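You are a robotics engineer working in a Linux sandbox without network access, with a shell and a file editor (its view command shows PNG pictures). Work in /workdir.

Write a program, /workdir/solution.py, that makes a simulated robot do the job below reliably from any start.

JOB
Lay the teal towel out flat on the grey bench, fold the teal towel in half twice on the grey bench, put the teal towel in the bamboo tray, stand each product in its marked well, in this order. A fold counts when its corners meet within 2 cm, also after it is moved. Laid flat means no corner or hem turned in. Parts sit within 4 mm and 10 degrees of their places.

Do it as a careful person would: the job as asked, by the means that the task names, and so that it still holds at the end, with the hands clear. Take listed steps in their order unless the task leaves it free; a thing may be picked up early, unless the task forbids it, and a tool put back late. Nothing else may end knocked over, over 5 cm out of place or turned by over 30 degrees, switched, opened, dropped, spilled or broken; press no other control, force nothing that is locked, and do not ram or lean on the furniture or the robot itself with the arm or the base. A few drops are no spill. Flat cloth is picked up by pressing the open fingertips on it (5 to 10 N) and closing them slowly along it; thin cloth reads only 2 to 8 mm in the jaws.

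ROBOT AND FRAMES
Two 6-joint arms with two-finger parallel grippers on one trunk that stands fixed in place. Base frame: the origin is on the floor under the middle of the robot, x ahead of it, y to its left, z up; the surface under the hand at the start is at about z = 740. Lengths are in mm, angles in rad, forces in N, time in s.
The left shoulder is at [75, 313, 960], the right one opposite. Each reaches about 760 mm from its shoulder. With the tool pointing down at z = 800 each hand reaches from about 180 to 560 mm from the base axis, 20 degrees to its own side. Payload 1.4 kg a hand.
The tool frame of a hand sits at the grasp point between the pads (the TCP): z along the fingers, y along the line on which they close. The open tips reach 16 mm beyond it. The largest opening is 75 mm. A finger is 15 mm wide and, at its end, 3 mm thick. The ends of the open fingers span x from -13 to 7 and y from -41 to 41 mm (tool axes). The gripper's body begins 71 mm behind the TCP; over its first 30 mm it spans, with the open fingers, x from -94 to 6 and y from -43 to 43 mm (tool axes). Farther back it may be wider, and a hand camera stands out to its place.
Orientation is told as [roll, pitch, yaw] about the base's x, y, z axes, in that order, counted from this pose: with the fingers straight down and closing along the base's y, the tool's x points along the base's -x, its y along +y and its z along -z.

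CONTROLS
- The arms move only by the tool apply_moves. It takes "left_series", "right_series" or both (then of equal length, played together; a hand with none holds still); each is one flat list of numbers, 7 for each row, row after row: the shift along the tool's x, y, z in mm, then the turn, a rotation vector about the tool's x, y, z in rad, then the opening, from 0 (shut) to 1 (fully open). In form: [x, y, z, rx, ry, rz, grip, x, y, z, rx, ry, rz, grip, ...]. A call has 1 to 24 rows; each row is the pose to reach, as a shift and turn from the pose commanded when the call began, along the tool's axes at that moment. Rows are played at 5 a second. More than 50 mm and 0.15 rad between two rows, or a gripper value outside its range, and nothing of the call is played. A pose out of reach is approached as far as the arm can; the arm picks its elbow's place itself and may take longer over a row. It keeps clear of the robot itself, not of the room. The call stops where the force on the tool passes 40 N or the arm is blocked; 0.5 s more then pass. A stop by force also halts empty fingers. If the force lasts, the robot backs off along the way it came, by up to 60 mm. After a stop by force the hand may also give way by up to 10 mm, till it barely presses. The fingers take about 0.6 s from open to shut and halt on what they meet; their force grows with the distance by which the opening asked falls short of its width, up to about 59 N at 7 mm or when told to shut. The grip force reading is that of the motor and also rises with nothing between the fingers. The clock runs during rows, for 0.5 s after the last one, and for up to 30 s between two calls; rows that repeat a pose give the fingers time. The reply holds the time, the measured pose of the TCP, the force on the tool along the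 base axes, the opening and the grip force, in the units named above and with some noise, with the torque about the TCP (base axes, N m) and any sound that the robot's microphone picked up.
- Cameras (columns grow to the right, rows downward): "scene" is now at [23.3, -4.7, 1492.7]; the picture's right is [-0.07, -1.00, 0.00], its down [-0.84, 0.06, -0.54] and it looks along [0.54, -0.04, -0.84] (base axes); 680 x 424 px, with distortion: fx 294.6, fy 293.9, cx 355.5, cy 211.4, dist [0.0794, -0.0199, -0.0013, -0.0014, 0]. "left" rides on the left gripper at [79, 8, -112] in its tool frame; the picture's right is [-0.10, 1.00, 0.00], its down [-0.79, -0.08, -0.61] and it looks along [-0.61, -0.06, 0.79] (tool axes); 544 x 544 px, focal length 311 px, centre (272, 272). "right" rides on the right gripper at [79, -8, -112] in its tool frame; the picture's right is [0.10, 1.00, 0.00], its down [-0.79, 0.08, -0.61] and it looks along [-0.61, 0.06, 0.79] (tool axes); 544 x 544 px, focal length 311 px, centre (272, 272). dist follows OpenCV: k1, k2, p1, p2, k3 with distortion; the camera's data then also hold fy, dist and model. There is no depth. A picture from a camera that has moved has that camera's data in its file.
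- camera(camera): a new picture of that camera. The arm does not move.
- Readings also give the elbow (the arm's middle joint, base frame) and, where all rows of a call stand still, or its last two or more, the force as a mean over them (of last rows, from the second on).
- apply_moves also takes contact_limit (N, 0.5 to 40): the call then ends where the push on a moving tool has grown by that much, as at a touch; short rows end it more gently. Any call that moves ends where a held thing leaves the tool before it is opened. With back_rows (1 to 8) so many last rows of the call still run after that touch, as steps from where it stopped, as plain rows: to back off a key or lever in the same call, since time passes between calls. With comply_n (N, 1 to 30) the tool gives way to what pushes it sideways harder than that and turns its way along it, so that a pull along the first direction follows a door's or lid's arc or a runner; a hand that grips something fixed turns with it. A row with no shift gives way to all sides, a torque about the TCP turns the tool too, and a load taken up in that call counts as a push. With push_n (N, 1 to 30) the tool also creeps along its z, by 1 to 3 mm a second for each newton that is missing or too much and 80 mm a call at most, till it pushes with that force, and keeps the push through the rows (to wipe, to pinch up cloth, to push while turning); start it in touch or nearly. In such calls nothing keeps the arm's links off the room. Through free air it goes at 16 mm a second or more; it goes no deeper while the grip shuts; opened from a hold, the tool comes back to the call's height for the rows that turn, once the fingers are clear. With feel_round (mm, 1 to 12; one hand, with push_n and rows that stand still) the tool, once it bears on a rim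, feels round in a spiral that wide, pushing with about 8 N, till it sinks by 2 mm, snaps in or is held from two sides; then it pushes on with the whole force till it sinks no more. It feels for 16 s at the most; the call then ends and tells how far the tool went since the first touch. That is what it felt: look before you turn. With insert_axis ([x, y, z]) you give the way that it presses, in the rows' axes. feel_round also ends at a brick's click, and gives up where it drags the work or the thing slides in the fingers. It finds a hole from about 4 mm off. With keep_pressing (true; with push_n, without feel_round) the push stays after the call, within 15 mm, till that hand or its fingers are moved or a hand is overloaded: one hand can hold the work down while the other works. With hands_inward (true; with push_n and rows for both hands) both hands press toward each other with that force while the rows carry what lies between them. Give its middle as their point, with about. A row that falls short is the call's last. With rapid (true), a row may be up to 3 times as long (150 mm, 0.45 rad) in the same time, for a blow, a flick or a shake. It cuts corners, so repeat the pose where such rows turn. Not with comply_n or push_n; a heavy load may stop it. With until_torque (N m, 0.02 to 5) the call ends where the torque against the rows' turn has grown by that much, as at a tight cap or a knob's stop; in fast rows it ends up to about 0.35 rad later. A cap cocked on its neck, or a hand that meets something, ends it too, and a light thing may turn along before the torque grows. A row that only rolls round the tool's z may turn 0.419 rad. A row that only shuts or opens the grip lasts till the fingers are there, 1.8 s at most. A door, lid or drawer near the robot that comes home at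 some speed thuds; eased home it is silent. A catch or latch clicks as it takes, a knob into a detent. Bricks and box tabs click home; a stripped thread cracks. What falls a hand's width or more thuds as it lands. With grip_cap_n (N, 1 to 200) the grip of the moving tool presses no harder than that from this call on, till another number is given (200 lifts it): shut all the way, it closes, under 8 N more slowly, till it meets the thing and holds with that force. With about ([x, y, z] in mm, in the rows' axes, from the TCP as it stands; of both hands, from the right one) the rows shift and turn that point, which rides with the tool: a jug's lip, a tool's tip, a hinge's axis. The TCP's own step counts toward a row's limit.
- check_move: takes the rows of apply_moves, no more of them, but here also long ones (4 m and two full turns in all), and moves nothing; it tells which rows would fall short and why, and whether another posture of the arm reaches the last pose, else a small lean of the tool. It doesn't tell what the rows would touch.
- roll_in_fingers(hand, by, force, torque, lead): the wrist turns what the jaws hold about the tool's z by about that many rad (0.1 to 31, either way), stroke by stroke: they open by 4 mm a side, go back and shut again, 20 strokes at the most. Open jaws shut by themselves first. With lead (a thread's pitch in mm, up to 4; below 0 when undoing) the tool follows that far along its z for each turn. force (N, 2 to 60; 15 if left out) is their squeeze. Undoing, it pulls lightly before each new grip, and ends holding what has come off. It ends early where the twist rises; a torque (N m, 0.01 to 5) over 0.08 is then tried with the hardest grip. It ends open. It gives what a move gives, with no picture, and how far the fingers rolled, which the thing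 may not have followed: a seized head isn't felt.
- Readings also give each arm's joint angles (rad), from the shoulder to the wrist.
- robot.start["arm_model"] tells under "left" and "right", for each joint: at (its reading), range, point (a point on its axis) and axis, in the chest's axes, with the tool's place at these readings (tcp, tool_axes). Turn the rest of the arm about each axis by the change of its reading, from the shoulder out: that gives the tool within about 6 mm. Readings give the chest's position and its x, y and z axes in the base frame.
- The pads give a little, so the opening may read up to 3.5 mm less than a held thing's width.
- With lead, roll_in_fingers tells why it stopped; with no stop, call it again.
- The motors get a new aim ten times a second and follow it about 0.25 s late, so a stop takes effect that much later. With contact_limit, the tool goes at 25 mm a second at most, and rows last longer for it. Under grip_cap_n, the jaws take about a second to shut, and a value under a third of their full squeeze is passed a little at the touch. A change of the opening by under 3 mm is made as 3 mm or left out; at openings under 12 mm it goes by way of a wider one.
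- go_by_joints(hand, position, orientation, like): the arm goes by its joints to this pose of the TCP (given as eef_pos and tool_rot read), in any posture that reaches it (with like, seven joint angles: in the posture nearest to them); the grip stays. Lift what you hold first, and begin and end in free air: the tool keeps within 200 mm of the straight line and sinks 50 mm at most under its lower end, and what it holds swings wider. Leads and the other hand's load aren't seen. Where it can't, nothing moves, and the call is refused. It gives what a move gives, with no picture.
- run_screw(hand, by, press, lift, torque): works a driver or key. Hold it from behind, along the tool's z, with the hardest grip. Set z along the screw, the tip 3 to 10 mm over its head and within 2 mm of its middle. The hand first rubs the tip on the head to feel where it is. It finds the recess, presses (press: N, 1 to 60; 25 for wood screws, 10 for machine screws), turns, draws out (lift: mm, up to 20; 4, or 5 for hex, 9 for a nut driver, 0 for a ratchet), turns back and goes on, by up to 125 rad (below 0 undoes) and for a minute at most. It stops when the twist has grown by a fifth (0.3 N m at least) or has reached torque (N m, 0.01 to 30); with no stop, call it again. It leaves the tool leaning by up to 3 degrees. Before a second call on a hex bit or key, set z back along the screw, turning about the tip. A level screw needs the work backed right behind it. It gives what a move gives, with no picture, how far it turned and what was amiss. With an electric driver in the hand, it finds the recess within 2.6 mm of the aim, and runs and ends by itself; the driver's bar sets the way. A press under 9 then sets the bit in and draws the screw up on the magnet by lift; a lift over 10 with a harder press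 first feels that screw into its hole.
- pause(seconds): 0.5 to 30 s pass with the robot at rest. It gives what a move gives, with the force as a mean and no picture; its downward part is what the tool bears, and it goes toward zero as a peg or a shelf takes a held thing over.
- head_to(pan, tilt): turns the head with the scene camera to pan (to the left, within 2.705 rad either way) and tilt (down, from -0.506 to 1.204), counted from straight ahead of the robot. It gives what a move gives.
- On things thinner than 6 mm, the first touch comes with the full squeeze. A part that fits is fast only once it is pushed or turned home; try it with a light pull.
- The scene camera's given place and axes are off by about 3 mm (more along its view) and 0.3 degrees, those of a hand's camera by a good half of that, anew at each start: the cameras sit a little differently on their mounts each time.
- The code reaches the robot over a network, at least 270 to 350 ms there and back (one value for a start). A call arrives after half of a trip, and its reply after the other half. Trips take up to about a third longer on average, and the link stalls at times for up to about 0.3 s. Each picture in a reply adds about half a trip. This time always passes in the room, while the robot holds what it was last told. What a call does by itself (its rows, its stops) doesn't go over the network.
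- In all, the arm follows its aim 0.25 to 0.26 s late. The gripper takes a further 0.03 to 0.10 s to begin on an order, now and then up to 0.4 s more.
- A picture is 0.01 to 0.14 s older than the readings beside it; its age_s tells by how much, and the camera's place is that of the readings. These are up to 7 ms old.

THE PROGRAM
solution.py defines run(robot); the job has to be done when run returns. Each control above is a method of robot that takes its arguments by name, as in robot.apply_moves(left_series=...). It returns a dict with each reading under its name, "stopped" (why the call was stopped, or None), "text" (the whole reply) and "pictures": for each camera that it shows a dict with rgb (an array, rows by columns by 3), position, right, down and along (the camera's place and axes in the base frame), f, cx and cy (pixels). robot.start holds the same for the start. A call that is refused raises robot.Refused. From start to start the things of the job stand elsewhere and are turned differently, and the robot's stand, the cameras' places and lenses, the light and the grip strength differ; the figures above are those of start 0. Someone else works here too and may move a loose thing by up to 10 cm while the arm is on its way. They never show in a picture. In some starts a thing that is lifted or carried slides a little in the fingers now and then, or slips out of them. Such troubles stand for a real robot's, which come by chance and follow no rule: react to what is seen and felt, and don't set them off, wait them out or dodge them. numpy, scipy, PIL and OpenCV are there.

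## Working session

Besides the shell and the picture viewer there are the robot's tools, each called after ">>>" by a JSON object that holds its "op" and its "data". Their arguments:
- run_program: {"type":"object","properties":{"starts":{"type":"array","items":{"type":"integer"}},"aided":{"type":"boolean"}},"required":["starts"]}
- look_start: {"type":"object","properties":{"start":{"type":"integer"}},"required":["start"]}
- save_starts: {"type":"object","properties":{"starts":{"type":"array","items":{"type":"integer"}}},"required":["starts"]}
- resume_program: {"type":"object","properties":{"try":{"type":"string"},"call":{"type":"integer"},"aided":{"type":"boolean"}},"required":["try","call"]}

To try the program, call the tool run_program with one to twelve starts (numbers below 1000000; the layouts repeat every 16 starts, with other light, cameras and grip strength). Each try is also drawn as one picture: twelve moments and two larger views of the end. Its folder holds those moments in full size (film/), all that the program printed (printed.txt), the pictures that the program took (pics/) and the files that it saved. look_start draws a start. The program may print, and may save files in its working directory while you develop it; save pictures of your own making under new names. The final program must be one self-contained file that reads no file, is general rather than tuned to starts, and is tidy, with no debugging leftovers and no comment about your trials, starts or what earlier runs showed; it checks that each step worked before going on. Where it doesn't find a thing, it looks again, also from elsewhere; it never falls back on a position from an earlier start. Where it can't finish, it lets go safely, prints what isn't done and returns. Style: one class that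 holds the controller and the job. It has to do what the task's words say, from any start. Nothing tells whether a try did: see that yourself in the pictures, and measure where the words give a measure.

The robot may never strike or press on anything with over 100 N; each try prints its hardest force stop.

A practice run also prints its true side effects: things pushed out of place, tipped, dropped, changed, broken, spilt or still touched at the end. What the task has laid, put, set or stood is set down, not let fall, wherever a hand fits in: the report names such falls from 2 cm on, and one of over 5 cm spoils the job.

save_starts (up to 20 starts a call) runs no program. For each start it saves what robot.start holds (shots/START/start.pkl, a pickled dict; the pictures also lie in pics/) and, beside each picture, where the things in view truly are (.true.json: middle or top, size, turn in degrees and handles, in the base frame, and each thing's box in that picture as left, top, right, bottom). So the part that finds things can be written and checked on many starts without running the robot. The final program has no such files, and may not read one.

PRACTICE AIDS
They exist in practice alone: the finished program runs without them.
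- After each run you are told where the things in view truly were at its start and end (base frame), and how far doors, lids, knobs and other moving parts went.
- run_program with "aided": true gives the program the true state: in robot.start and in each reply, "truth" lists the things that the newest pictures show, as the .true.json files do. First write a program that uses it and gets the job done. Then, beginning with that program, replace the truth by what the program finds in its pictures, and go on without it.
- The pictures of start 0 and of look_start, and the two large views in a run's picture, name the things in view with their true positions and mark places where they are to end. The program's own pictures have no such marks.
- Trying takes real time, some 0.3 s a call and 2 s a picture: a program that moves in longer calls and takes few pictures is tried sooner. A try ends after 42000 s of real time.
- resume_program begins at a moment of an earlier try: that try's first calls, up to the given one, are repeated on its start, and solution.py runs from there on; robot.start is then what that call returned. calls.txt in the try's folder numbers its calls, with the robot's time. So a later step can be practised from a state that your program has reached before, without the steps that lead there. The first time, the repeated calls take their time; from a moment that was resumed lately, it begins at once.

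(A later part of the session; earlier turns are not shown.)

View /workdir/tmp/a.png

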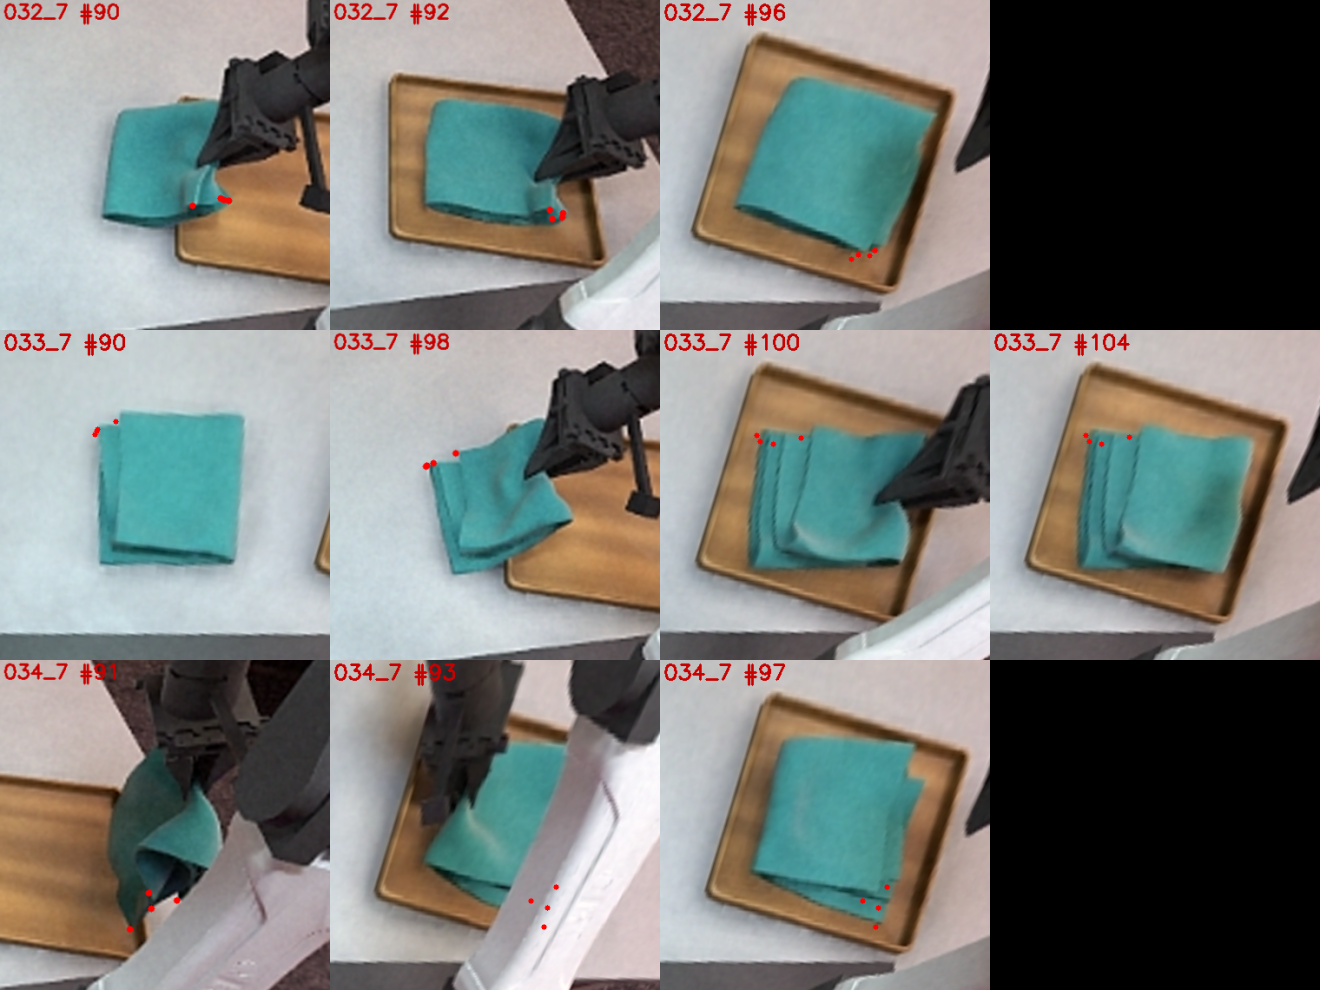

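```bash
cd /workdir && ls src dev runs | head -120 && cat src/a_head.py src/b_arm.py
```

```text
dev:
base.py
base2.py
build.py
caddy.py
clear.py
dbg.py
e1.py
e2.py
e3.py
e4.py
e5.py
e6.py
e7.py
geo.py
grid.py
hands.py
kin.py
lay.py
mont.py
off.py
seq.py
x1.py
x2.py
x3.py
x4.py
x5.py
x6.py
x7.py
x8.py
x9.py

runs:
002_start1
003_start0
004_start0
005_start0
006_start0
007_start0
008_start0
009_start0
009_start2
009_start4
009_start9
010_start0
011_start0
012_start0
013_start0
014_start0
015_start0
016_start0
017_start0
018_start0
018_start10
018_start11
018_start13
018_start3
018_start7
019_start0
019_start1
019_start10
019_start11
019_start13
019_start3
019_start7
019_start9
020_start0
020_start1
021_start0
021_start11
021_start13
021_start3
021_start7
021_start9
022_start0
022_start13
022_start3
022_start5
022_start7
022_start9
023_start0
024_start7
025_start0
026_start13
027_start13
028_start0
029_start13
030_start7
031_start13
032_start7
033_start7
034_start7

src:
a_head.py
b_arm.py
c_see.py
d_towel.py
e_cloth.py
"""Lay the towel flat, fold it twice, put it in the tray and stand the products in the caddy.

Lengths are in mm and angles in degrees, unless a name or comment says otherwise. A pose is a pair
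(position, rotation matrix) in the base frame. The job thinks in true poses: the arms' joint offsets
are measured with the cameras first, and every command and reading is corrected for them.
"""
from itertools import product

import cv2
import numpy as np
from scipy.ndimage import gaussian_filter1d, minimum_filter1d
from scipy.spatial.transform import Rotation

HANDS = ("left", "right")
SIDE = {"left": 1, "right": -1}
UP = np.array([0.0, 0.0, 1.0])
TOOL_DOWN = np.diag([-1.0, 1.0, -1.0])
TIP = 16.0          # the fingertips reach this far beyond the TCP
OPEN = 75.0
BENCH = 740.0
CLOTH = 745.0       # the top of one layer of towel
SAFE = 890.0        # a TCP this high passes over the tallest product
DECK = (155, 865)   # the robot's own deck ends at this x and this z
TOWEL = 315.0
CADDY_TOP = 760.0
WOOD = np.array([0.80, 0.56, 0.31])  # colours are relative to the bench's grey

# Balls (x, y, z, radius) in the tool frame that cover the camera, the wrist and the gripper's body.
BALLS = np.array([[92, 0, -115, 20], [-44, 0, -166, 42], [-44, 0, -110, 42],
                  [-5, 28, -80, 18], [-5, -28, -80, 18], [-85, 28, -80, 18], [-85, -28, -80, 18]])

# By the number of layers: where a corner is pinched (along and across), the opening and the fingers' roll.
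PINCHES = {1: (25, 15, 42, 0), 2: (16, 32, 46, 10), 4: (20, 28, 58, 15)}
FOLD_WIDTH = {1: 152, 2: 149}  # from the corners to the crease

# Each product's well in the caddy's frame (x, y, radius) and the colour of the well's label.
WELLS = {
    "cleanser": (-64, 38.3, 17.2, (1.12, 1.06, 1.00)),
    "toner": (0, 38.3, 15.2, (0.95, 0.42, 0.52)),
    "serum": (64, 38.3, 13.2, (0.95, 0.40, 0.12)),
    "mask": (-64, -23.9, 22.2, (0.35, 0.75, 0.45)),
    "cream": (0, -23.9, 19.2, (0.60, 0.37, 0.72)),
    "eye gel": (64, -23.9, 10.7, (0.30, 0.45, 0.75)),
}


# ------------------------------------------------------------------ geometry

def heading(angle):
    return np.array([np.cos(np.radians(angle)), np.sin(np.radians(angle)), 0.0])


def bearing(v):
    return np.degrees(np.arctan2(v[1], v[0]))


def unit(v):
    return v / np.maximum(np.linalg.norm(v, axis=-1, keepdims=True), 1e-9)


def at_height(p, z):
    return np.array([p[0], p[1], z], float)


def turn(vector):
    return Rotation.from_rotvec(vector).as_matrix()


def rotvec(R):
    return Rotation.from_matrix(R).as_rotvec()


def wrapped(angle):
    return (angle + 180) % 360 - 180


def facing(yaw=0.0, tilt=0.0, roll=0.0):
    """A tool orientation. With a positive tilt the fingers point towards yaw, away from the camera."""
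    return Rotation.from_euler("ZYX", [yaw, -tilt, roll], degrees=True).as_matrix() @ TOOL_DOWN


def leaning(R, towards, angle):
    """R with the fingers swung by angle towards a bearing."""
    return turn(np.radians(angle) * heading(towards - 90)) @ R


def by_tips(p, R):
    """The pose that puts the middle of the fingertips at p."""
    return np.asarray(p, float) - TIP * R[:, 2], R


def arm_base(hand):
    return np.array([60.0, 300.0 * SIDE[hand], 960.0])


def arm_joints(hand, p, R):
    """A point on each joint's axis, the axes, the share of each of the arm's ten errors (six offsets and
    four gains) in each joint's angle, and the angle that is left to the nearest joint limit."""
    base = arm_base(hand)
    wrist = p - 166.5 * R[:, 2] - 44.3 * R[:, 0]
    out = heading(bearing(wrist - base))
    across = np.cross(UP, out)
    pitch = np.arctan2(R[:, 2] @ out, R[2, 2]) % (2 * np.pi)
    link = out * np.sin(pitch) + UP * np.cos(pitch)
    shoulder, knuckle = base + 20 * out, wrist - 73.8 * link
    span = knuckle - shoulder
    bend = np.arccos(np.clip((span @ span - 264 ** 2 - 252.2 ** 2) / (2 * 264 * 252.2), -1, 1))
    lift = np.arctan2(span @ out, span[2]) - np.arctan2(252.2 * np.sin(bend), 264 + 252.2 * np.cos(bend))
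    elbow = shoulder + 264 * (out * np.sin(lift) + UP * np.cos(lift))
    normal = np.cross(across, link)
    roll = np.arctan2(R[:, 0] @ np.cross(R[:, 2], normal), R[:, 0] @ normal)
    spare = min(1.536 - abs(pitch - lift - bend - 0.24), 2.06 - abs(roll), 2.8 - bend,
                (510 - np.linalg.norm(span)) / 150)
    gains = np.eye(6, 4) * [np.arctan2(out[1], out[0]), lift - 0.6, bend - 1.5, pitch - lift - bend - 0.8]
    return (np.array([base, shoulder, elbow, knuckle, wrist, wrist]),
            np.array([UP, across, across, across, -normal, R[:, 2]]), np.c_[np.eye(6), gains], np.degrees(spare))


def wrist_balls(hand, p, R):
    """Balls (x, y, z, radius) that cover the hand, the wrist and its motors."""
    pivots, axes, _, _ = arm_joints(hand, p, R)
    return np.r_[np.c_[BALLS[:, :3] @ R.T + p, BALLS[:, 3]],
                 [[*(pivots[4] + 72 * axes[4]), 40], [*pivots[3], 45], [*(0.7 * pivots[3] + 0.3 * pivots[2]), 40]]]


def project(view, points):
    """Pixels of points; points behind the camera land far outside the picture."""
    x, y, z = np.moveaxis((np.asarray(points, float) - view["eye"]) @ view["axes"], -1, 0)
    x, y = (np.where(z > 10, v / np.maximum(z, 10), 9).clip(-2, 2) for v in (x, y))
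    k1, k2, p1, p2 = view["dist"][:4]
    r = x * x + y * y
    s = 1 + k1 * r + k2 * r * np.minimum(r, 2.5)
    return np.stack([x * s + 2 * p1 * x * y + p2 * (r + 2 * x * x),
                     y * s + 2 * p2 * x * y + p1 * (r + 2 * y * y)], -1) * view["focal"] + view["centre"]


def locate(view, pixels, z):
    """The points at height z that show at these pixels."""
    aim = (np.asarray(pixels, float) - view["centre"]) / view["focal"]
    ray = aim.copy()
    for _ in range(8):
        points = view["eye"] + 100 * np.concatenate([ray, np.ones_like(ray[..., :1])], -1) @ view["axes"].T
        ray += aim - (project(view, points) - view["centre"]) / view["focal"]
    rays = points - view["eye"]
    return view["eye"] + rays * ((z - view["eye"][2]) / np.minimum(rays[..., 2], -1e-6))[..., None]


def sample(image, pixels, outside=0):
    """Image values at an array of pixels with two leading dimensions."""
    return cv2.remap(image, pixels.astype("f4"), None, cv2.INTER_LINEAR, borderValue=(outside,) * 3)


def ground(x0, x1, y0, y1, z, step):
    """A level grid of points: its columns run along x and its rows along y."""
    x, y = np.meshgrid(np.arange(x0, x1, step), np.arange(y0, y1, step))
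    return np.dstack([x, y, np.full(x.shape, z)]).astype(float)


def placed(pose, points):
    """Points of a thing's own frame in the base frame; its pose is (x, y, yaw)."""
    return np.asarray(points, float) @ turn(np.radians(pose[2]) * UP).T + at_height(pose, 0)


# ------------------------------------------------------------------ edge models
# An edge model is a list of (candidates, normal, contrast, coarse). Of the candidate points the one that lies
# outermost in a picture makes the edge; contrast weighs the colour step that is met going along the normal.

def box_edges(half, profile, contrast, spacing, margin, coarse=True, centre=(0, 0), sides=(0, 90, 180, 270)):
    edges = []
    for angle in sides:
        normal, along = heading(angle), heading(angle + 90)
        reach, length = abs(normal[:2] @ half), abs(along[:2] @ half) - margin
        for t in np.linspace(-length, length, max(3, int(2 * length / spacing))):
            points = [at_height(centre, z) + (reach + out) * normal + t * along for out, z in profile]
            edges.append(((points * 3)[:3], normal, contrast, coarse))
    return edges


def caddy_edges():
    edges = box_edges((100, 65), [(0, BENCH), (0, CADDY_TOP)], (-0.6, 0, 1), 8, 6)
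    for x, y, radius, colour in WELLS.values():
        for normal in map(heading, range(0, 360, 12)):
            edges.append(([(x, y, CADDY_TOP) + radius * normal] * 3, normal, (1, 0.7, 0.3), False))
        edges += box_edges((25.2, 5.8), [(0, CADDY_TOP)], unit(WOOD - colour), 6, 3, False, (x, label_row(y)))
    return edges


def label_row(well_y):
    return 13.8 if well_y > 0 else -54.9


EDGES = {name: [np.array(column) for column in zip(*edges)] for name, edges in {
    "bench": box_edges((425, 596), [(0, BENCH)], (-0.3, -0.3, -0.3), 12, 15),
    "tray": box_edges((120, 120), [(0, BENCH), (0, BENCH + 20), (-2, BENCH + 22)], (-0.6, 0, 1), 8, 16),
    "caddy": caddy_edges(),
}.items()}
FURNITURE = list(EDGES)


class Unfinished(Exception):
    """A step of the job can't be completed."""


class Job:
    """The controller of the two arms and the job that it does."""

    def __init__(self, robot):
        self.robot = robot
        self.reading = robot.start
        self.errors = {hand: np.zeros(10) for hand in HANDS}  # of the joints' readings, see arm_joints
        self.mounts = {camera: np.zeros(6) for camera in HANDS + ("scene",)}
        self.sent = {hand: self.read_pose(hand) for hand in HANDS}  # the commanded poses, in the readings' terms
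        self.opening = {hand: OPEN for hand in HANDS}
        self.things = {}    # name: (x, y, yaw)
        self.products = {}  # name: (foot, axis), as last seen
        self.lane = 0.0     # y of the middle of the free strip of bench in front of the robot

    # -------------------------------------------------------------- poses

    def read_pose(self, hand):
        angles = self.reading[hand + "_tool_rot"]
        return np.array(self.reading[hand + "_eef_pos"]), Rotation.from_euler("xyz", angles).as_matrix() @ TOOL_DOWN

    def true_pose(self, hand, p, R):
        """Where the tool truly is when it reads as (p, R)."""
        pivots, axes, shares, _ = arm_joints(hand, p, R)
        for pivot, swing in zip(pivots[::-1], turn(axes * (shares @ self.errors[hand])[:, None])[::-1]):
            p, R = pivot + swing @ (p - pivot), swing @ R
        return p, R

    def as_read(self, hand, p, R):
        """How the tool reads when it truly is at (p, R)."""
        read_p, read_R = p, R
        for _ in range(4):
            true_p, true_R = self.true_pose(hand, read_p, read_R)
            read_p, read_R = read_p + p - true_p, turn(rotvec(R @ true_R.T @ read_R))
        return read_p, read_R

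    def pose(self, hand):
        return self.true_pose(hand, *self.read_pose(hand))

    def aim(self, hand, shift=(0, 0, 0)):
        """The commanded pose, shifted."""
        p, R = self.true_pose(hand, *self.sent[hand])
        return p + shift, R

    def tips(self, hand):
        p, R = self.pose(hand)
        return p + TIP * R[:, 2]

    def gap(self, hand):
        return self.reading[hand + "_finger_gap"]

    def room(self, hand, p, R):
        """How well a pose keeps clear of the joint limits, the robot's deck and the bench; below zero it doesn't."""
        balls, radii = BALLS[:, :3] @ R.T + p, BALLS[:, 3]
        deck = np.maximum(balls[:, 0] - DECK[0], balls[:, 2] - DECK[1]) - radii
        return min(arm_joints(hand, *self.as_read(hand, p, R))[3], deck.min() / 2, (balls[:, 2] - radii - BENCH).min())

    def eased(self, hand, tips, R):
        """The pose with the fingertips at tips and, of the orientations near R that have room, the nearest."""
        out = bearing(np.asarray(tips) - arm_base(hand))
        best = (-np.inf, None)
        for twist, lean in sorted(product((0, 6, -6, 12, -12, 20, -20), (0, 7, -7, 14, -14, 21, 28, 36, 45)),
                                  key=np.linalg.norm):
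            pose = by_tips(tips, leaning(turn(np.radians(twist) * UP) @ R, out, lean))
            room = self.room(hand, *pose)
            if room > 3:
                return pose
            best = max(best, (room, pose), key=lambda option: option[0])
        return best[1]

    def station(self, spots):
        """Poses for the hands' (fingertips, orientation): eased, and leaning inwards if the wrists would meet."""
        for lean in range(0, 36, 5):
            middle = np.mean([tips for tips, _ in spots.values()], 0)
            poses = {hand: self.eased(hand, tips, leaning(R, bearing(middle - tips), lean))
                     for hand, (tips, R) in spots.items()}
            if len(poses) == 1:
                break
            a, b = (wrist_balls(hand, *self.as_read(hand, *pose)) for hand, pose in poses.items())
            if (np.linalg.norm(a[:, None, :3] - b[:, :3], axis=2) - a[:, 3:] - b[:, 3]).min() > 35:
                break
        return poses

    # -------------------------------------------------------------- moving

    def play(self, rows, **options):
        """Play each hand's rows of (position, rotation, opening in mm). Tells whether they all ran."""
        for first in range(0, len(next(iter(rows.values()))), 24):
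            series = {}
            for hand, own in rows.items():
                origin, frame = self.sent[hand]
                numbers = series[hand + "_series"] = []
                for p, R, self.opening[hand] in own[first:first + 24]:
                    p, R = self.sent[hand] = self.as_read(hand, p, R)
                    numbers += np.r_[(p - origin) @ frame, rotvec(frame.T @ R), self.opening[hand] / OPEN].tolist()
            self.reading = self.robot.apply_moves(**series, **options)
            ran = not self.reading["stopped"] and "out of reach" not in self.reading["text"]
            if not ran or "push_n" in options:
                self.sent.update({hand: self.read_pose(hand) for hand in rows})
            if not ran:
                return False
        return True

    def move(self, paths, step=40, opening=None, rest=1, **options):
        """Move the hands together, each through its list of poses, in rows of at most step mm."""
        rows = {hand: [self.aim(hand)] for hand in paths}
        for poses in zip(*paths.values()):
            legs = {hand: (*rows[hand][-1], p - rows[hand][-1][0], rotvec(R @ rows[hand][-1][1].T))
                    for hand, (p, R) in zip(paths, poses)}
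            count = 1 + int(max(max(np.linalg.norm(shift) / step, np.linalg.norm(swing) / 0.13)
                                for _, _, shift, swing in legs.values()))
            for hand, (p, R, shift, swing) in legs.items():
                rows[hand] += [(p + shift * i / count, turn(swing * i / count) @ R) for i in range(1, count + 1)]
        return self.play({hand: [(*pose, self.opening[hand] if opening is None else opening)
                                 for pose in own[1:] + own[-1:] * rest] for hand, own in rows.items()}, **options)

    def shift(self, hands, by, **options):
        return self.move({hand: [self.aim(hand, by)] for hand in hands}, **options)

    def carry(self, stations, **options):
        """Move through stations, each the (fingertips, orientation) of every hand that moves."""
        poses = [self.station(spots) for spots in stations]
        return self.move({hand: [pose[hand] for pose in poses] for hand in poses[0]}, **options)

    def travel(self, poses, **options):
        """Take the hands to these poses by a way that passes over everything on the bench."""
        stations = [{} for _ in range(6)]
        for hand, (p, R) in poses.items():
            start, start_R = self.aim(hand)
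            start, end = start + TIP * start_R[:, 2], p + TIP * R[:, 2]
            for station, share in zip(stations, np.linspace(0, 1, 5)):
                tips = start + share * (end - start)
                station[hand] = (at_height(tips, max(tips[2], SAFE - TIP)),
                                 turn(share * rotvec(R @ start_R.T)) @ start_R)
            stations[-1][hand] = end, R
        return self.carry(stations, **options)

    def easy(self, hand, p):
        """A comfortable pose at p."""
        out = p - arm_base(hand)
        return np.asarray(p, float), facing(bearing(out), np.clip((np.hypot(*out[:2]) - 380) / 5, 0, 60))

    def park(self, hands=HANDS):
        """Move the hands out of the scene camera's view of the bench."""
        self.travel({hand: (np.array([260, 470 * SIDE[hand], 960]), facing()) for hand in hands}, step=46)
```

```bash
cd /workdir && cat src/c_see.py src/d_towel.py
```

```text
    # -------------------------------------------------------------- pictures

    def look(self, camera):
        """A new picture, white-balanced on the bench, with the camera's true place."""
        picture = self.robot.camera(camera=camera)["pictures"][camera]
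        view = {
            "camera": camera,
            "given": (np.array(picture["position"], float),
                      np.array([picture[axis] for axis in ("right", "down", "along")], float).T),
            "focal": np.array([picture["f"], picture.get("fy", picture["f"])]),
            "centre": np.array([picture["cx"], picture["cy"]]) - 0.5,
            "dist": picture.get("dist", [0] * 5),
            "slack": np.zeros(6),
        }
        rgb = np.asarray(picture["rgb"], "f4")
        clear = np.ones(rgb.shape[:2], "u1")
        if camera in HANDS:
            view["read"] = self.read_pose(camera)
        self.aim_camera(view)
        for hand in HANDS:
            for part in self.arm_parts(hand, hand == camera):
                if hand == camera or ((part - view["eye"]) @ view["axes"][:, 2]).min() > 20:
                    cv2.fillConvexPoly(clear, cv2.convexHull(project(view, part).astype("i4")), 0)
        view["clear"] = clear.astype("f4")
        pixels = project(view, ground(200, 900, -500, 500, BENCH, 8))
        colours = sample(rgb, pixels)[sample(view["clear"], pixels) > 0.99]
        if len(colours) < 20:
            colours = rgb.reshape(-1, 3)
        darkest = colours.min(1)
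        view["rgb"] = rgb / np.median(colours[darkest >= 0.8 * np.percentile(darkest, 95)], 0).clip(20)
        return view

    def arm_parts(self, hand, own_view):
        """Points whose convex hulls cover the arm; for its own camera only the gripper."""
        p, R = self.pose(hand)
        half = self.gap(hand) / 2
        parts = [[(x, y, z) for x in (12, -96) for y in (-46, 46) for z in (-66, -130)]]
        for side in (-1, 1):
            parts.append([(x, side * (half + y), 17) for x in (6, -8) for y in (-2, 4)]
                         + [(x, side * (half + y), z) for x in (12, -82) for y in (-2, 27) for z in (-48, -72)])
        parts = [np.array(part) @ R.T + p for part in parts]
        if not own_view:
            joints = [*arm_joints(hand, p, R)[0][1:5], R @ [-44, 0, -110] + p]
            links = [(*pair, 48) for pair in zip(joints, joints[1:])] + [(joints[3], R @ [92, 0, -115] + p, 24)]
            ball = unit(np.indices((3, 3, 3)).reshape(3, -1).T - 1.0)
            parts += [np.r_[a + radius * ball, b + radius * ball] for a, b, radius in links]
        return parts

    def aim_camera(self, view):
        """Set the view's eye and axes from its given place and the calibration, and for a hand its true pose."""
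        eye, axes = view["given"]
        camera = view["camera"]
        mount = self.mounts[camera]
        if camera in HANDS:
            p, R = view["read"]
            true_p, true_R = self.true_pose(camera, p, R)
            eye, axes = true_p + true_R @ R.T @ (eye - p), true_R @ R.T @ axes
        view["eye"] = eye + axes @ mount[:3] + view["slack"][:3]
        view["axes"] = turn(view["slack"][3:]) @ axes @ turn(mount[3:])
        if camera in HANDS:
            swing = turn(view["slack"][3:])
            view["tool"] = eye + view["slack"][:3] + swing @ (true_p - eye), swing @ true_R

    # -------------------------------------------------------------- fitting edge models to pictures

    def match_edges(self, view, name, span):
        """Search span pixels to each side of a thing's expected edges; gives points, pixels and directions."""
        candidates, normals, contrast, coarse = EDGES[name]
        if view["camera"] == "scene":
            span = min(span, 4)
        pose = self.things[name]
        candidates, normals = placed(pose, candidates), placed((0, 0, pose[2]), normals)
        spots = project(view, candidates)
        along = project(view, candidates[:, 0] + 0.1 * np.cross(UP, normals)) - spots[:, 0]
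        across = unit(along[:, ::-1] * [1, -1])
        across *= np.sign(((project(view, candidates[:, 0] + 0.1 * normals) - spots[:, 0]) * across).sum(1))[:, None]
        rows = np.arange(len(spots))
        outermost = (spots * across[:, None]).sum(2).argmax(1)
        points, spots = candidates[rows, outermost], spots[rows, outermost]

        step = max(0.5, span / 20)
        offsets = np.arange(-span - 3 * step, span + 3.1 * step, step)
        pixels = spots[:, None] + offsets[:, None] * across[:, None]
        level = (sample(cv2.GaussianBlur(view["rgb"] ** 2, (0, 0), 1.4 * step), pixels) * contrast[:, None]).sum(2)
        clear = sample(view["clear"], pixels) > 0.99
        rise = (level[:, 4:] - level[:, :-4]) * (clear[:, 4:] & clear[:, :-4])
        offsets = offsets[2:-2]
        before, peak, after = rise[:, :-2], rise[:, 1:-1], rise[:, 2:]
        strong = (peak >= before) & (peak > after) & (peak > 0.05) & (before > 0) & (after > 0)
        best = (strong * np.minimum(peak, 0.3) * (1 - 0.5 * (offsets[1:-1] / span) ** 2)).argmax(1)
        before, peak, after = before[rows, best], peak[rows, best], after[rows, best]
        shift = offsets[best + 1] + step / 2 * (before - after) / np.minimum(before - 2 * peak + after, -1e-6)
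        visible = clear[:, len(offsets) // 2 + 2] & (coarse | (span <= 8))
        if name == "bench" and view["camera"] == "scene":
            visible &= normals[:, 0] > -0.5  # the robot's own deck hides the near edge
        found = visible & strong[rows, best]
        return points[found], (spots + shift[:, None] * across)[found], across[found], visible.sum()

    def fit(self, views, names, spans, calibrate=(), still=False, slack=1.0):
        """Fit the named things' edges to the views, by moving the things (unless they are still), each view's
        camera within its slack, and the cameras to calibrate. Gives each view's share of edges that match."""
        hands = [hand for hand in HANDS if hand in calibrate]
        blocks = {name: (self.things[name], np.array([30, 30, 10]) * (1e-5 if still else 1)) for name in names}
        for i, view in enumerate(views):
            blocks[i] = view["slack"], slack * np.repeat([1, 0.003], 3)
        for camera in calibrate:
            blocks["mount", camera] = self.mounts[camera], np.repeat([1.2, 0.002] if camera in HANDS else [2, 0.003], 3)
        for hand in hands:
            blocks["joints", hand] = self.errors[hand], [0.02, 0.05, 0.06, 0.07, 0.04, 0.04] + [0.015] * 4
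        ends = np.cumsum([len(values) for values, _ in blocks.values()])
        columns = {key: slice(end - len(blocks[key][0]), end) for key, end in zip(blocks, ends)}
        prior = np.diag(1 / np.concatenate([sigma for _, sigma in blocks.values()]) ** 2)
        for hand in hands:  # the joints' errors mostly cancel out at the fingertips
            p = np.array([400, 300 * SIDE[hand], 780])
            pivots, axes, shares, _ = arm_joints(hand, p, facing())
            shift = np.cross(axes, p - pivots).T @ shares / 5
            prior[columns["joints", hand], columns["joints", hand]] += shift.T @ shift
        counts = np.zeros((len(views), len(names), 2))
        for span in spans:
            matches = {(i, name): self.match_edges(view, name, span) for i, view in enumerate(views) for name in names}
            for _ in range(3):
                system = prior.copy()
                slope = prior @ np.concatenate([values * (key not in names) for key, (values, _) in blocks.items()])
                steps = {name: self.things[name].copy() for name in names}
                for (i, name), (points, pixels, across, visible) in matches.items():
                    error, rows = self.edge_errors(views[i], i, name, points, pixels, across, calibrate)
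                    jacobian = np.zeros((len(error), len(prior)))
                    for key, part in rows.items():
                        jacobian[:, columns[key]] = part
                    weight = (1 + (error / (0.3 * span)) ** 2) ** -2 / (0.6 * span) ** 2
                    system += jacobian.T @ (jacobian * weight[:, None])
                    slope += jacobian.T @ (weight * error)
                    counts[i, names.index(name)] = (abs(error) < 1).sum(), visible
                change = np.linalg.solve(system, -slope)
                for key, (values, _) in blocks.items():
                    values += change[columns[key]]
                for view in views:
                    self.aim_camera(view)
                for (i, name), (points, *rest) in matches.items():
                    own = placed((0, 0, -steps[name][2]), points - at_height(steps[name], 0))
                    matches[i, name] = placed(self.things[name], own), *rest
        return counts[..., 0].sum(1) / np.maximum(counts[..., 1].sum(1), 40)

    def lock_on(self, view, names):
        """A first guess at an arm's errors: of several tries, the one whose edges fit its picture best."""
        hand, best = view["camera"], (-1, None)
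        for pitch in np.radians([0, -3, 3]):
            for side in np.radians([0, -2.5, 2.5]):
                self.errors[hand][:] = np.r_[-0.45 * side, 0.7 * pitch, -0.9 * pitch, 1.2 * pitch, side, np.zeros(5)]
                self.mounts[hand][:] = view["slack"][:] = 0
                self.aim_camera(view)
                share = self.fit([view], names, (24, 14, 8, 5, 3), [hand], still=True)[0]
                if share > best[0]:
                    best = share, self.errors[hand].copy()
        self.errors[hand][:] = best[1]
        self.mounts[hand][:] = view["slack"][:] = 0
        self.aim_camera(view)
        return best[0]

    def edge_errors(self, view, index, name, points, pixels, across, calibrate):
        """How far the points lie from their edges, in pixels, and how that changes with each block of unknowns."""
        error, *nudged = (((project(view, points + d) - pixels) * across).sum(1)
                          for d in np.vstack([np.zeros(3), 0.01 * np.eye(3)]))
        push = (np.array(nudged) - error).T / 0.01
        twist = np.cross(points - view["eye"], push)
        spin = np.radians(np.cross(points - at_height(self.things[name], 0), push)[:, 2])
        rows = {name: np.c_[push[:, :2], spin], index: -np.c_[push, twist]}
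        camera = view["camera"]
        if camera in calibrate:
            rows["mount", camera] = -np.c_[push @ view["axes"], twist @ view["axes"]]
            if camera in HANDS:
                pivots, axes, shares, _ = arm_joints(camera, *view["read"])
                rows["joints", camera] = -(np.cross(points[:, None] - pivots, push[:, None]) * axes).sum(2) @ shares
        return error, rows

    # -------------------------------------------------------------- finding the furniture

    def find_bench(self, view):
        """The bench's pose, from its far edge and its two side edges."""
        grid = ground(450, 1400, -1000, 1000, BENCH, 4)
        grey = sample(view["rgb"], project(view, grid)).min(2) > 0.5
        grey = cv2.morphologyEx(grey.astype("u1"), cv2.MORPH_OPEN, np.ones((9, 9)))
        outline = max(cv2.findContours(grey, cv2.RETR_EXTERNAL, cv2.CHAIN_APPROX_NONE)[0], key=cv2.contourArea)[:, 0]
        outline = grid[outline[:, 1], outline[:, 0]]
        best = (0, None)
        for yaw in np.arange(-20, 20.5, 0.5):
            x, y, _ = placed((0, 0, -yaw), outline).T
            xs, ys = np.arange(400, 800, 4), np.arange(-300, 300, 4)
            far = (abs(x - 425 - xs[:, None]) < 8).sum(1)
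            sides = (abs(abs(y - ys[:, None]) - 595) < 8).sum(1)
            if far.max() + sides.max() > best[0]:
                centre = placed((0, 0, yaw), [xs[far.argmax()], ys[sides.argmax()], 0])
                best = far.max() + sides.max(), np.array([centre[0], centre[1], yaw])
        return best[1]

    def find_wooden(self, view, name):
        """The pose of the tray or the caddy that fits a level view of the bench best, and how well it fits."""
        scale = 0.4

        def detail(rgb):
            log = np.log(rgb.astype("f4") + 0.06)
            layers = np.dstack([log.mean(2), 1.5 * (log[..., 0] - log[..., 1]), 1.5 * (log[..., 2] - log[..., 1])])
            wide = 12 if name == "caddy" else 30
            return cv2.GaussianBlur(layers, (0, 0), 2 * scale) - cv2.GaussianBlur(layers, (0, 0), wide * scale)

        grid = ground(100, 1000, -750, 650, CADDY_TOP, 1 / scale)
        level = detail(sample(view["rgb"], project(view, grid), 0.8))
        size = 270 if name == "caddy" else 370
        patch = ground(-size / 2, size / 2, -size / 2, size / 2, 0, 1 / scale)
        best = (0, None)
        for yaw in range(0, 360 if name == "caddy" else 90, 5):
            x, y, _ = np.moveaxis(placed((0, 0, -yaw), patch), -1, 0)
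            model = np.full(patch.shape, 0.9)
            model[(abs(x) < 100) & (abs(y) < 65) if name == "caddy" else np.maximum(abs(x), abs(y)) < 120] = WOOD
            for well_x, well_y, radius, colour in WELLS.values() if name == "caddy" else ():
                model[np.hypot(x - well_x, y - well_y) < radius] = WOOD / 2
                model[(abs(x - well_x) < 25.5) & (abs(y - label_row(well_y)) < 6)] = colour
            _, score, _, (column, row) = cv2.minMaxLoc(cv2.matchTemplate(level, detail(model), cv2.TM_CCORR_NORMED))
            if score > best[0]:
                best = score, np.array([*(grid[row, column, :2] + size / 2), yaw], float)
        return best[1], best[0]

    # -------------------------------------------------------------- calibrating

    def viewpoint(self, hand, target, distance, yaw=0, tilt=20, roll=0):
        """A pose from which the hand's camera sees the target clear of the fingers; yaw counts from the arm."""
        R = facing(bearing(target - arm_base(hand)) + yaw, tilt, roll)
        return target - R @ (distance * np.array([-0.22, 0, 0.975]) + [79, 8 * SIDE[hand], -112]), R

    def survey(self):
        """Find the bench, the tray and the caddy in the scene camera's picture."""
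        view = self.look("scene")
        self.things.setdefault("bench", self.find_bench(view))
        for name in ("tray", "caddy"):
            self.things[name], score = self.find_wooden(view, name)
            if score < 0.3:
                raise Unfinished(f"the {name} isn't to be seen")
        self.fit([view], FURNITURE, (4, 4, 2))
        return view

    def calibrate(self):
        """Measure both arms' errors and the cameras' mounts from a few pictures of the furniture."""
        self.park()
        views = [self.survey()]
        targets = {"left": at_height(self.things["caddy"], 760), "right": at_height(self.things["tray"], 760)}
        angles = {"left": [(340, 0, 35, 0), (280, -60, 20, 30), (280, 60, 20, -30)],
                  "right": [(330, 0, 10, 0), (300, 80, 10, -20), (320, -40, 20, 20)]}
        for i in range(3):
            self.travel({hand: self.viewpoint(hand, targets[hand], *angles[hand][i]) for hand in HANDS})
            for hand in HANDS:
                views.append(self.look(hand))
                if i == 0:
                    self.lock_on(views[-1], FURNITURE)
        return self.fit(views, FURNITURE, (14, 8, 5, 3, 2, 2), HANDS + ("scene",))

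    # -------------------------------------------------------------- seeing the towel

    def towel_outline(self, view, z=CLOTH - 1):
        """The towel's outline at height z, anticlockwise in steps of 1 mm, and which of it is in plain view."""
        light = cv2.GaussianBlur(view["rgb"], (0, 0), 0.7) ** 2
        grid = ground(160, 900, -680, 520, z, 1.0)
        pixels = project(view, grid)
        red, green, blue = np.moveaxis(sample(light, pixels), -1, 0)
        clear = sample(view["clear"], pixels) > 0.99
        teal = (green > 1.75 * red + 0.01) & (blue > 0.53 * green) & (blue < 1.4 * green) & clear
        teal = cv2.morphologyEx(teal.astype("u1"), cv2.MORPH_OPEN, np.ones((3, 3)))
        outlines = cv2.findContours(teal, cv2.RETR_EXTERNAL, cv2.CHAIN_APPROX_NONE)[0]
        if not outlines or max(map(cv2.contourArea, outlines)) < 400:
            return None, None
        cells = max(outlines, key=cv2.contourArea)[::-1, 0]
        plain = cv2.erode(clear.astype("u1"), np.ones((7, 7)))[cells[:, 1], cells[:, 0]]
        points = gaussian_filter1d(grid[cells[:, 1], cells[:, 0]], 1.5, axis=0, mode="wrap")
        run = np.r_[0, np.linalg.norm(np.diff(points, axis=0), axis=1).cumsum()]
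        steps = np.arange(0, run[-1])
        return np.array([np.interp(steps, run, column) for column in points.T]).T, np.interp(steps, run, plain) > 0.5

    def towel_corners(self, view, z=CLOTH - 1):
        """The outline's corners as (point, inward bearing, merit), the most like a free corner of the towel first."""
        outline, plain = self.towel_outline(view, z)
        if outline is None:
            return []
        ahead, behind = (unit(np.roll(outline, n, 0) - outline) for n in (-18, 18))
        bend = np.degrees(np.arctan2(np.cross(ahead, behind)[:, 2], (ahead * behind).sum(1))) % 360
        corners = []
        for i in np.flatnonzero((bend == minimum_filter1d(bend, 25, mode="wrap")) & (bend < 140)):
            sides, lengths = [], []
            for way in (1, -1):
                index = (i + way * np.arange(5, 70)) % len(outline)
                seen = outline[index[:np.r_[plain[index], False].argmin()]]
                if len(seen) >= 10:
                    middle = seen[:20].mean(0)
                    along = np.linalg.svd(seen[:20] - middle)[2][0]
                    along *= np.sign(along @ (middle - outline[i]))
                    sides.append((middle, along))
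                    lengths.append(np.r_[abs(np.cross(along, seen - middle)[:, 2]) < 3, False].argmin())
            if len(sides) == 2:
                (a, u), (b, v) = sides
                angle = (bearing(v) - bearing(u)) % 360
                point = a + u * np.cross(b - a, v)[2] / np.cross(u, v)[2] if 30 < angle < 150 else outline[i]
                blunt = np.linalg.norm(outline - point, axis=1).min()
                merit = min(lengths) / 2 - 0.7 * max(0, abs(angle - 90) - 8) - 5 * max(0, blunt - 3)
                corners.append((point if blunt < 8 else outline[i], bearing(u) + angle / 2, merit))
        return sorted(corners, key=lambda corner: -corner[2])
```

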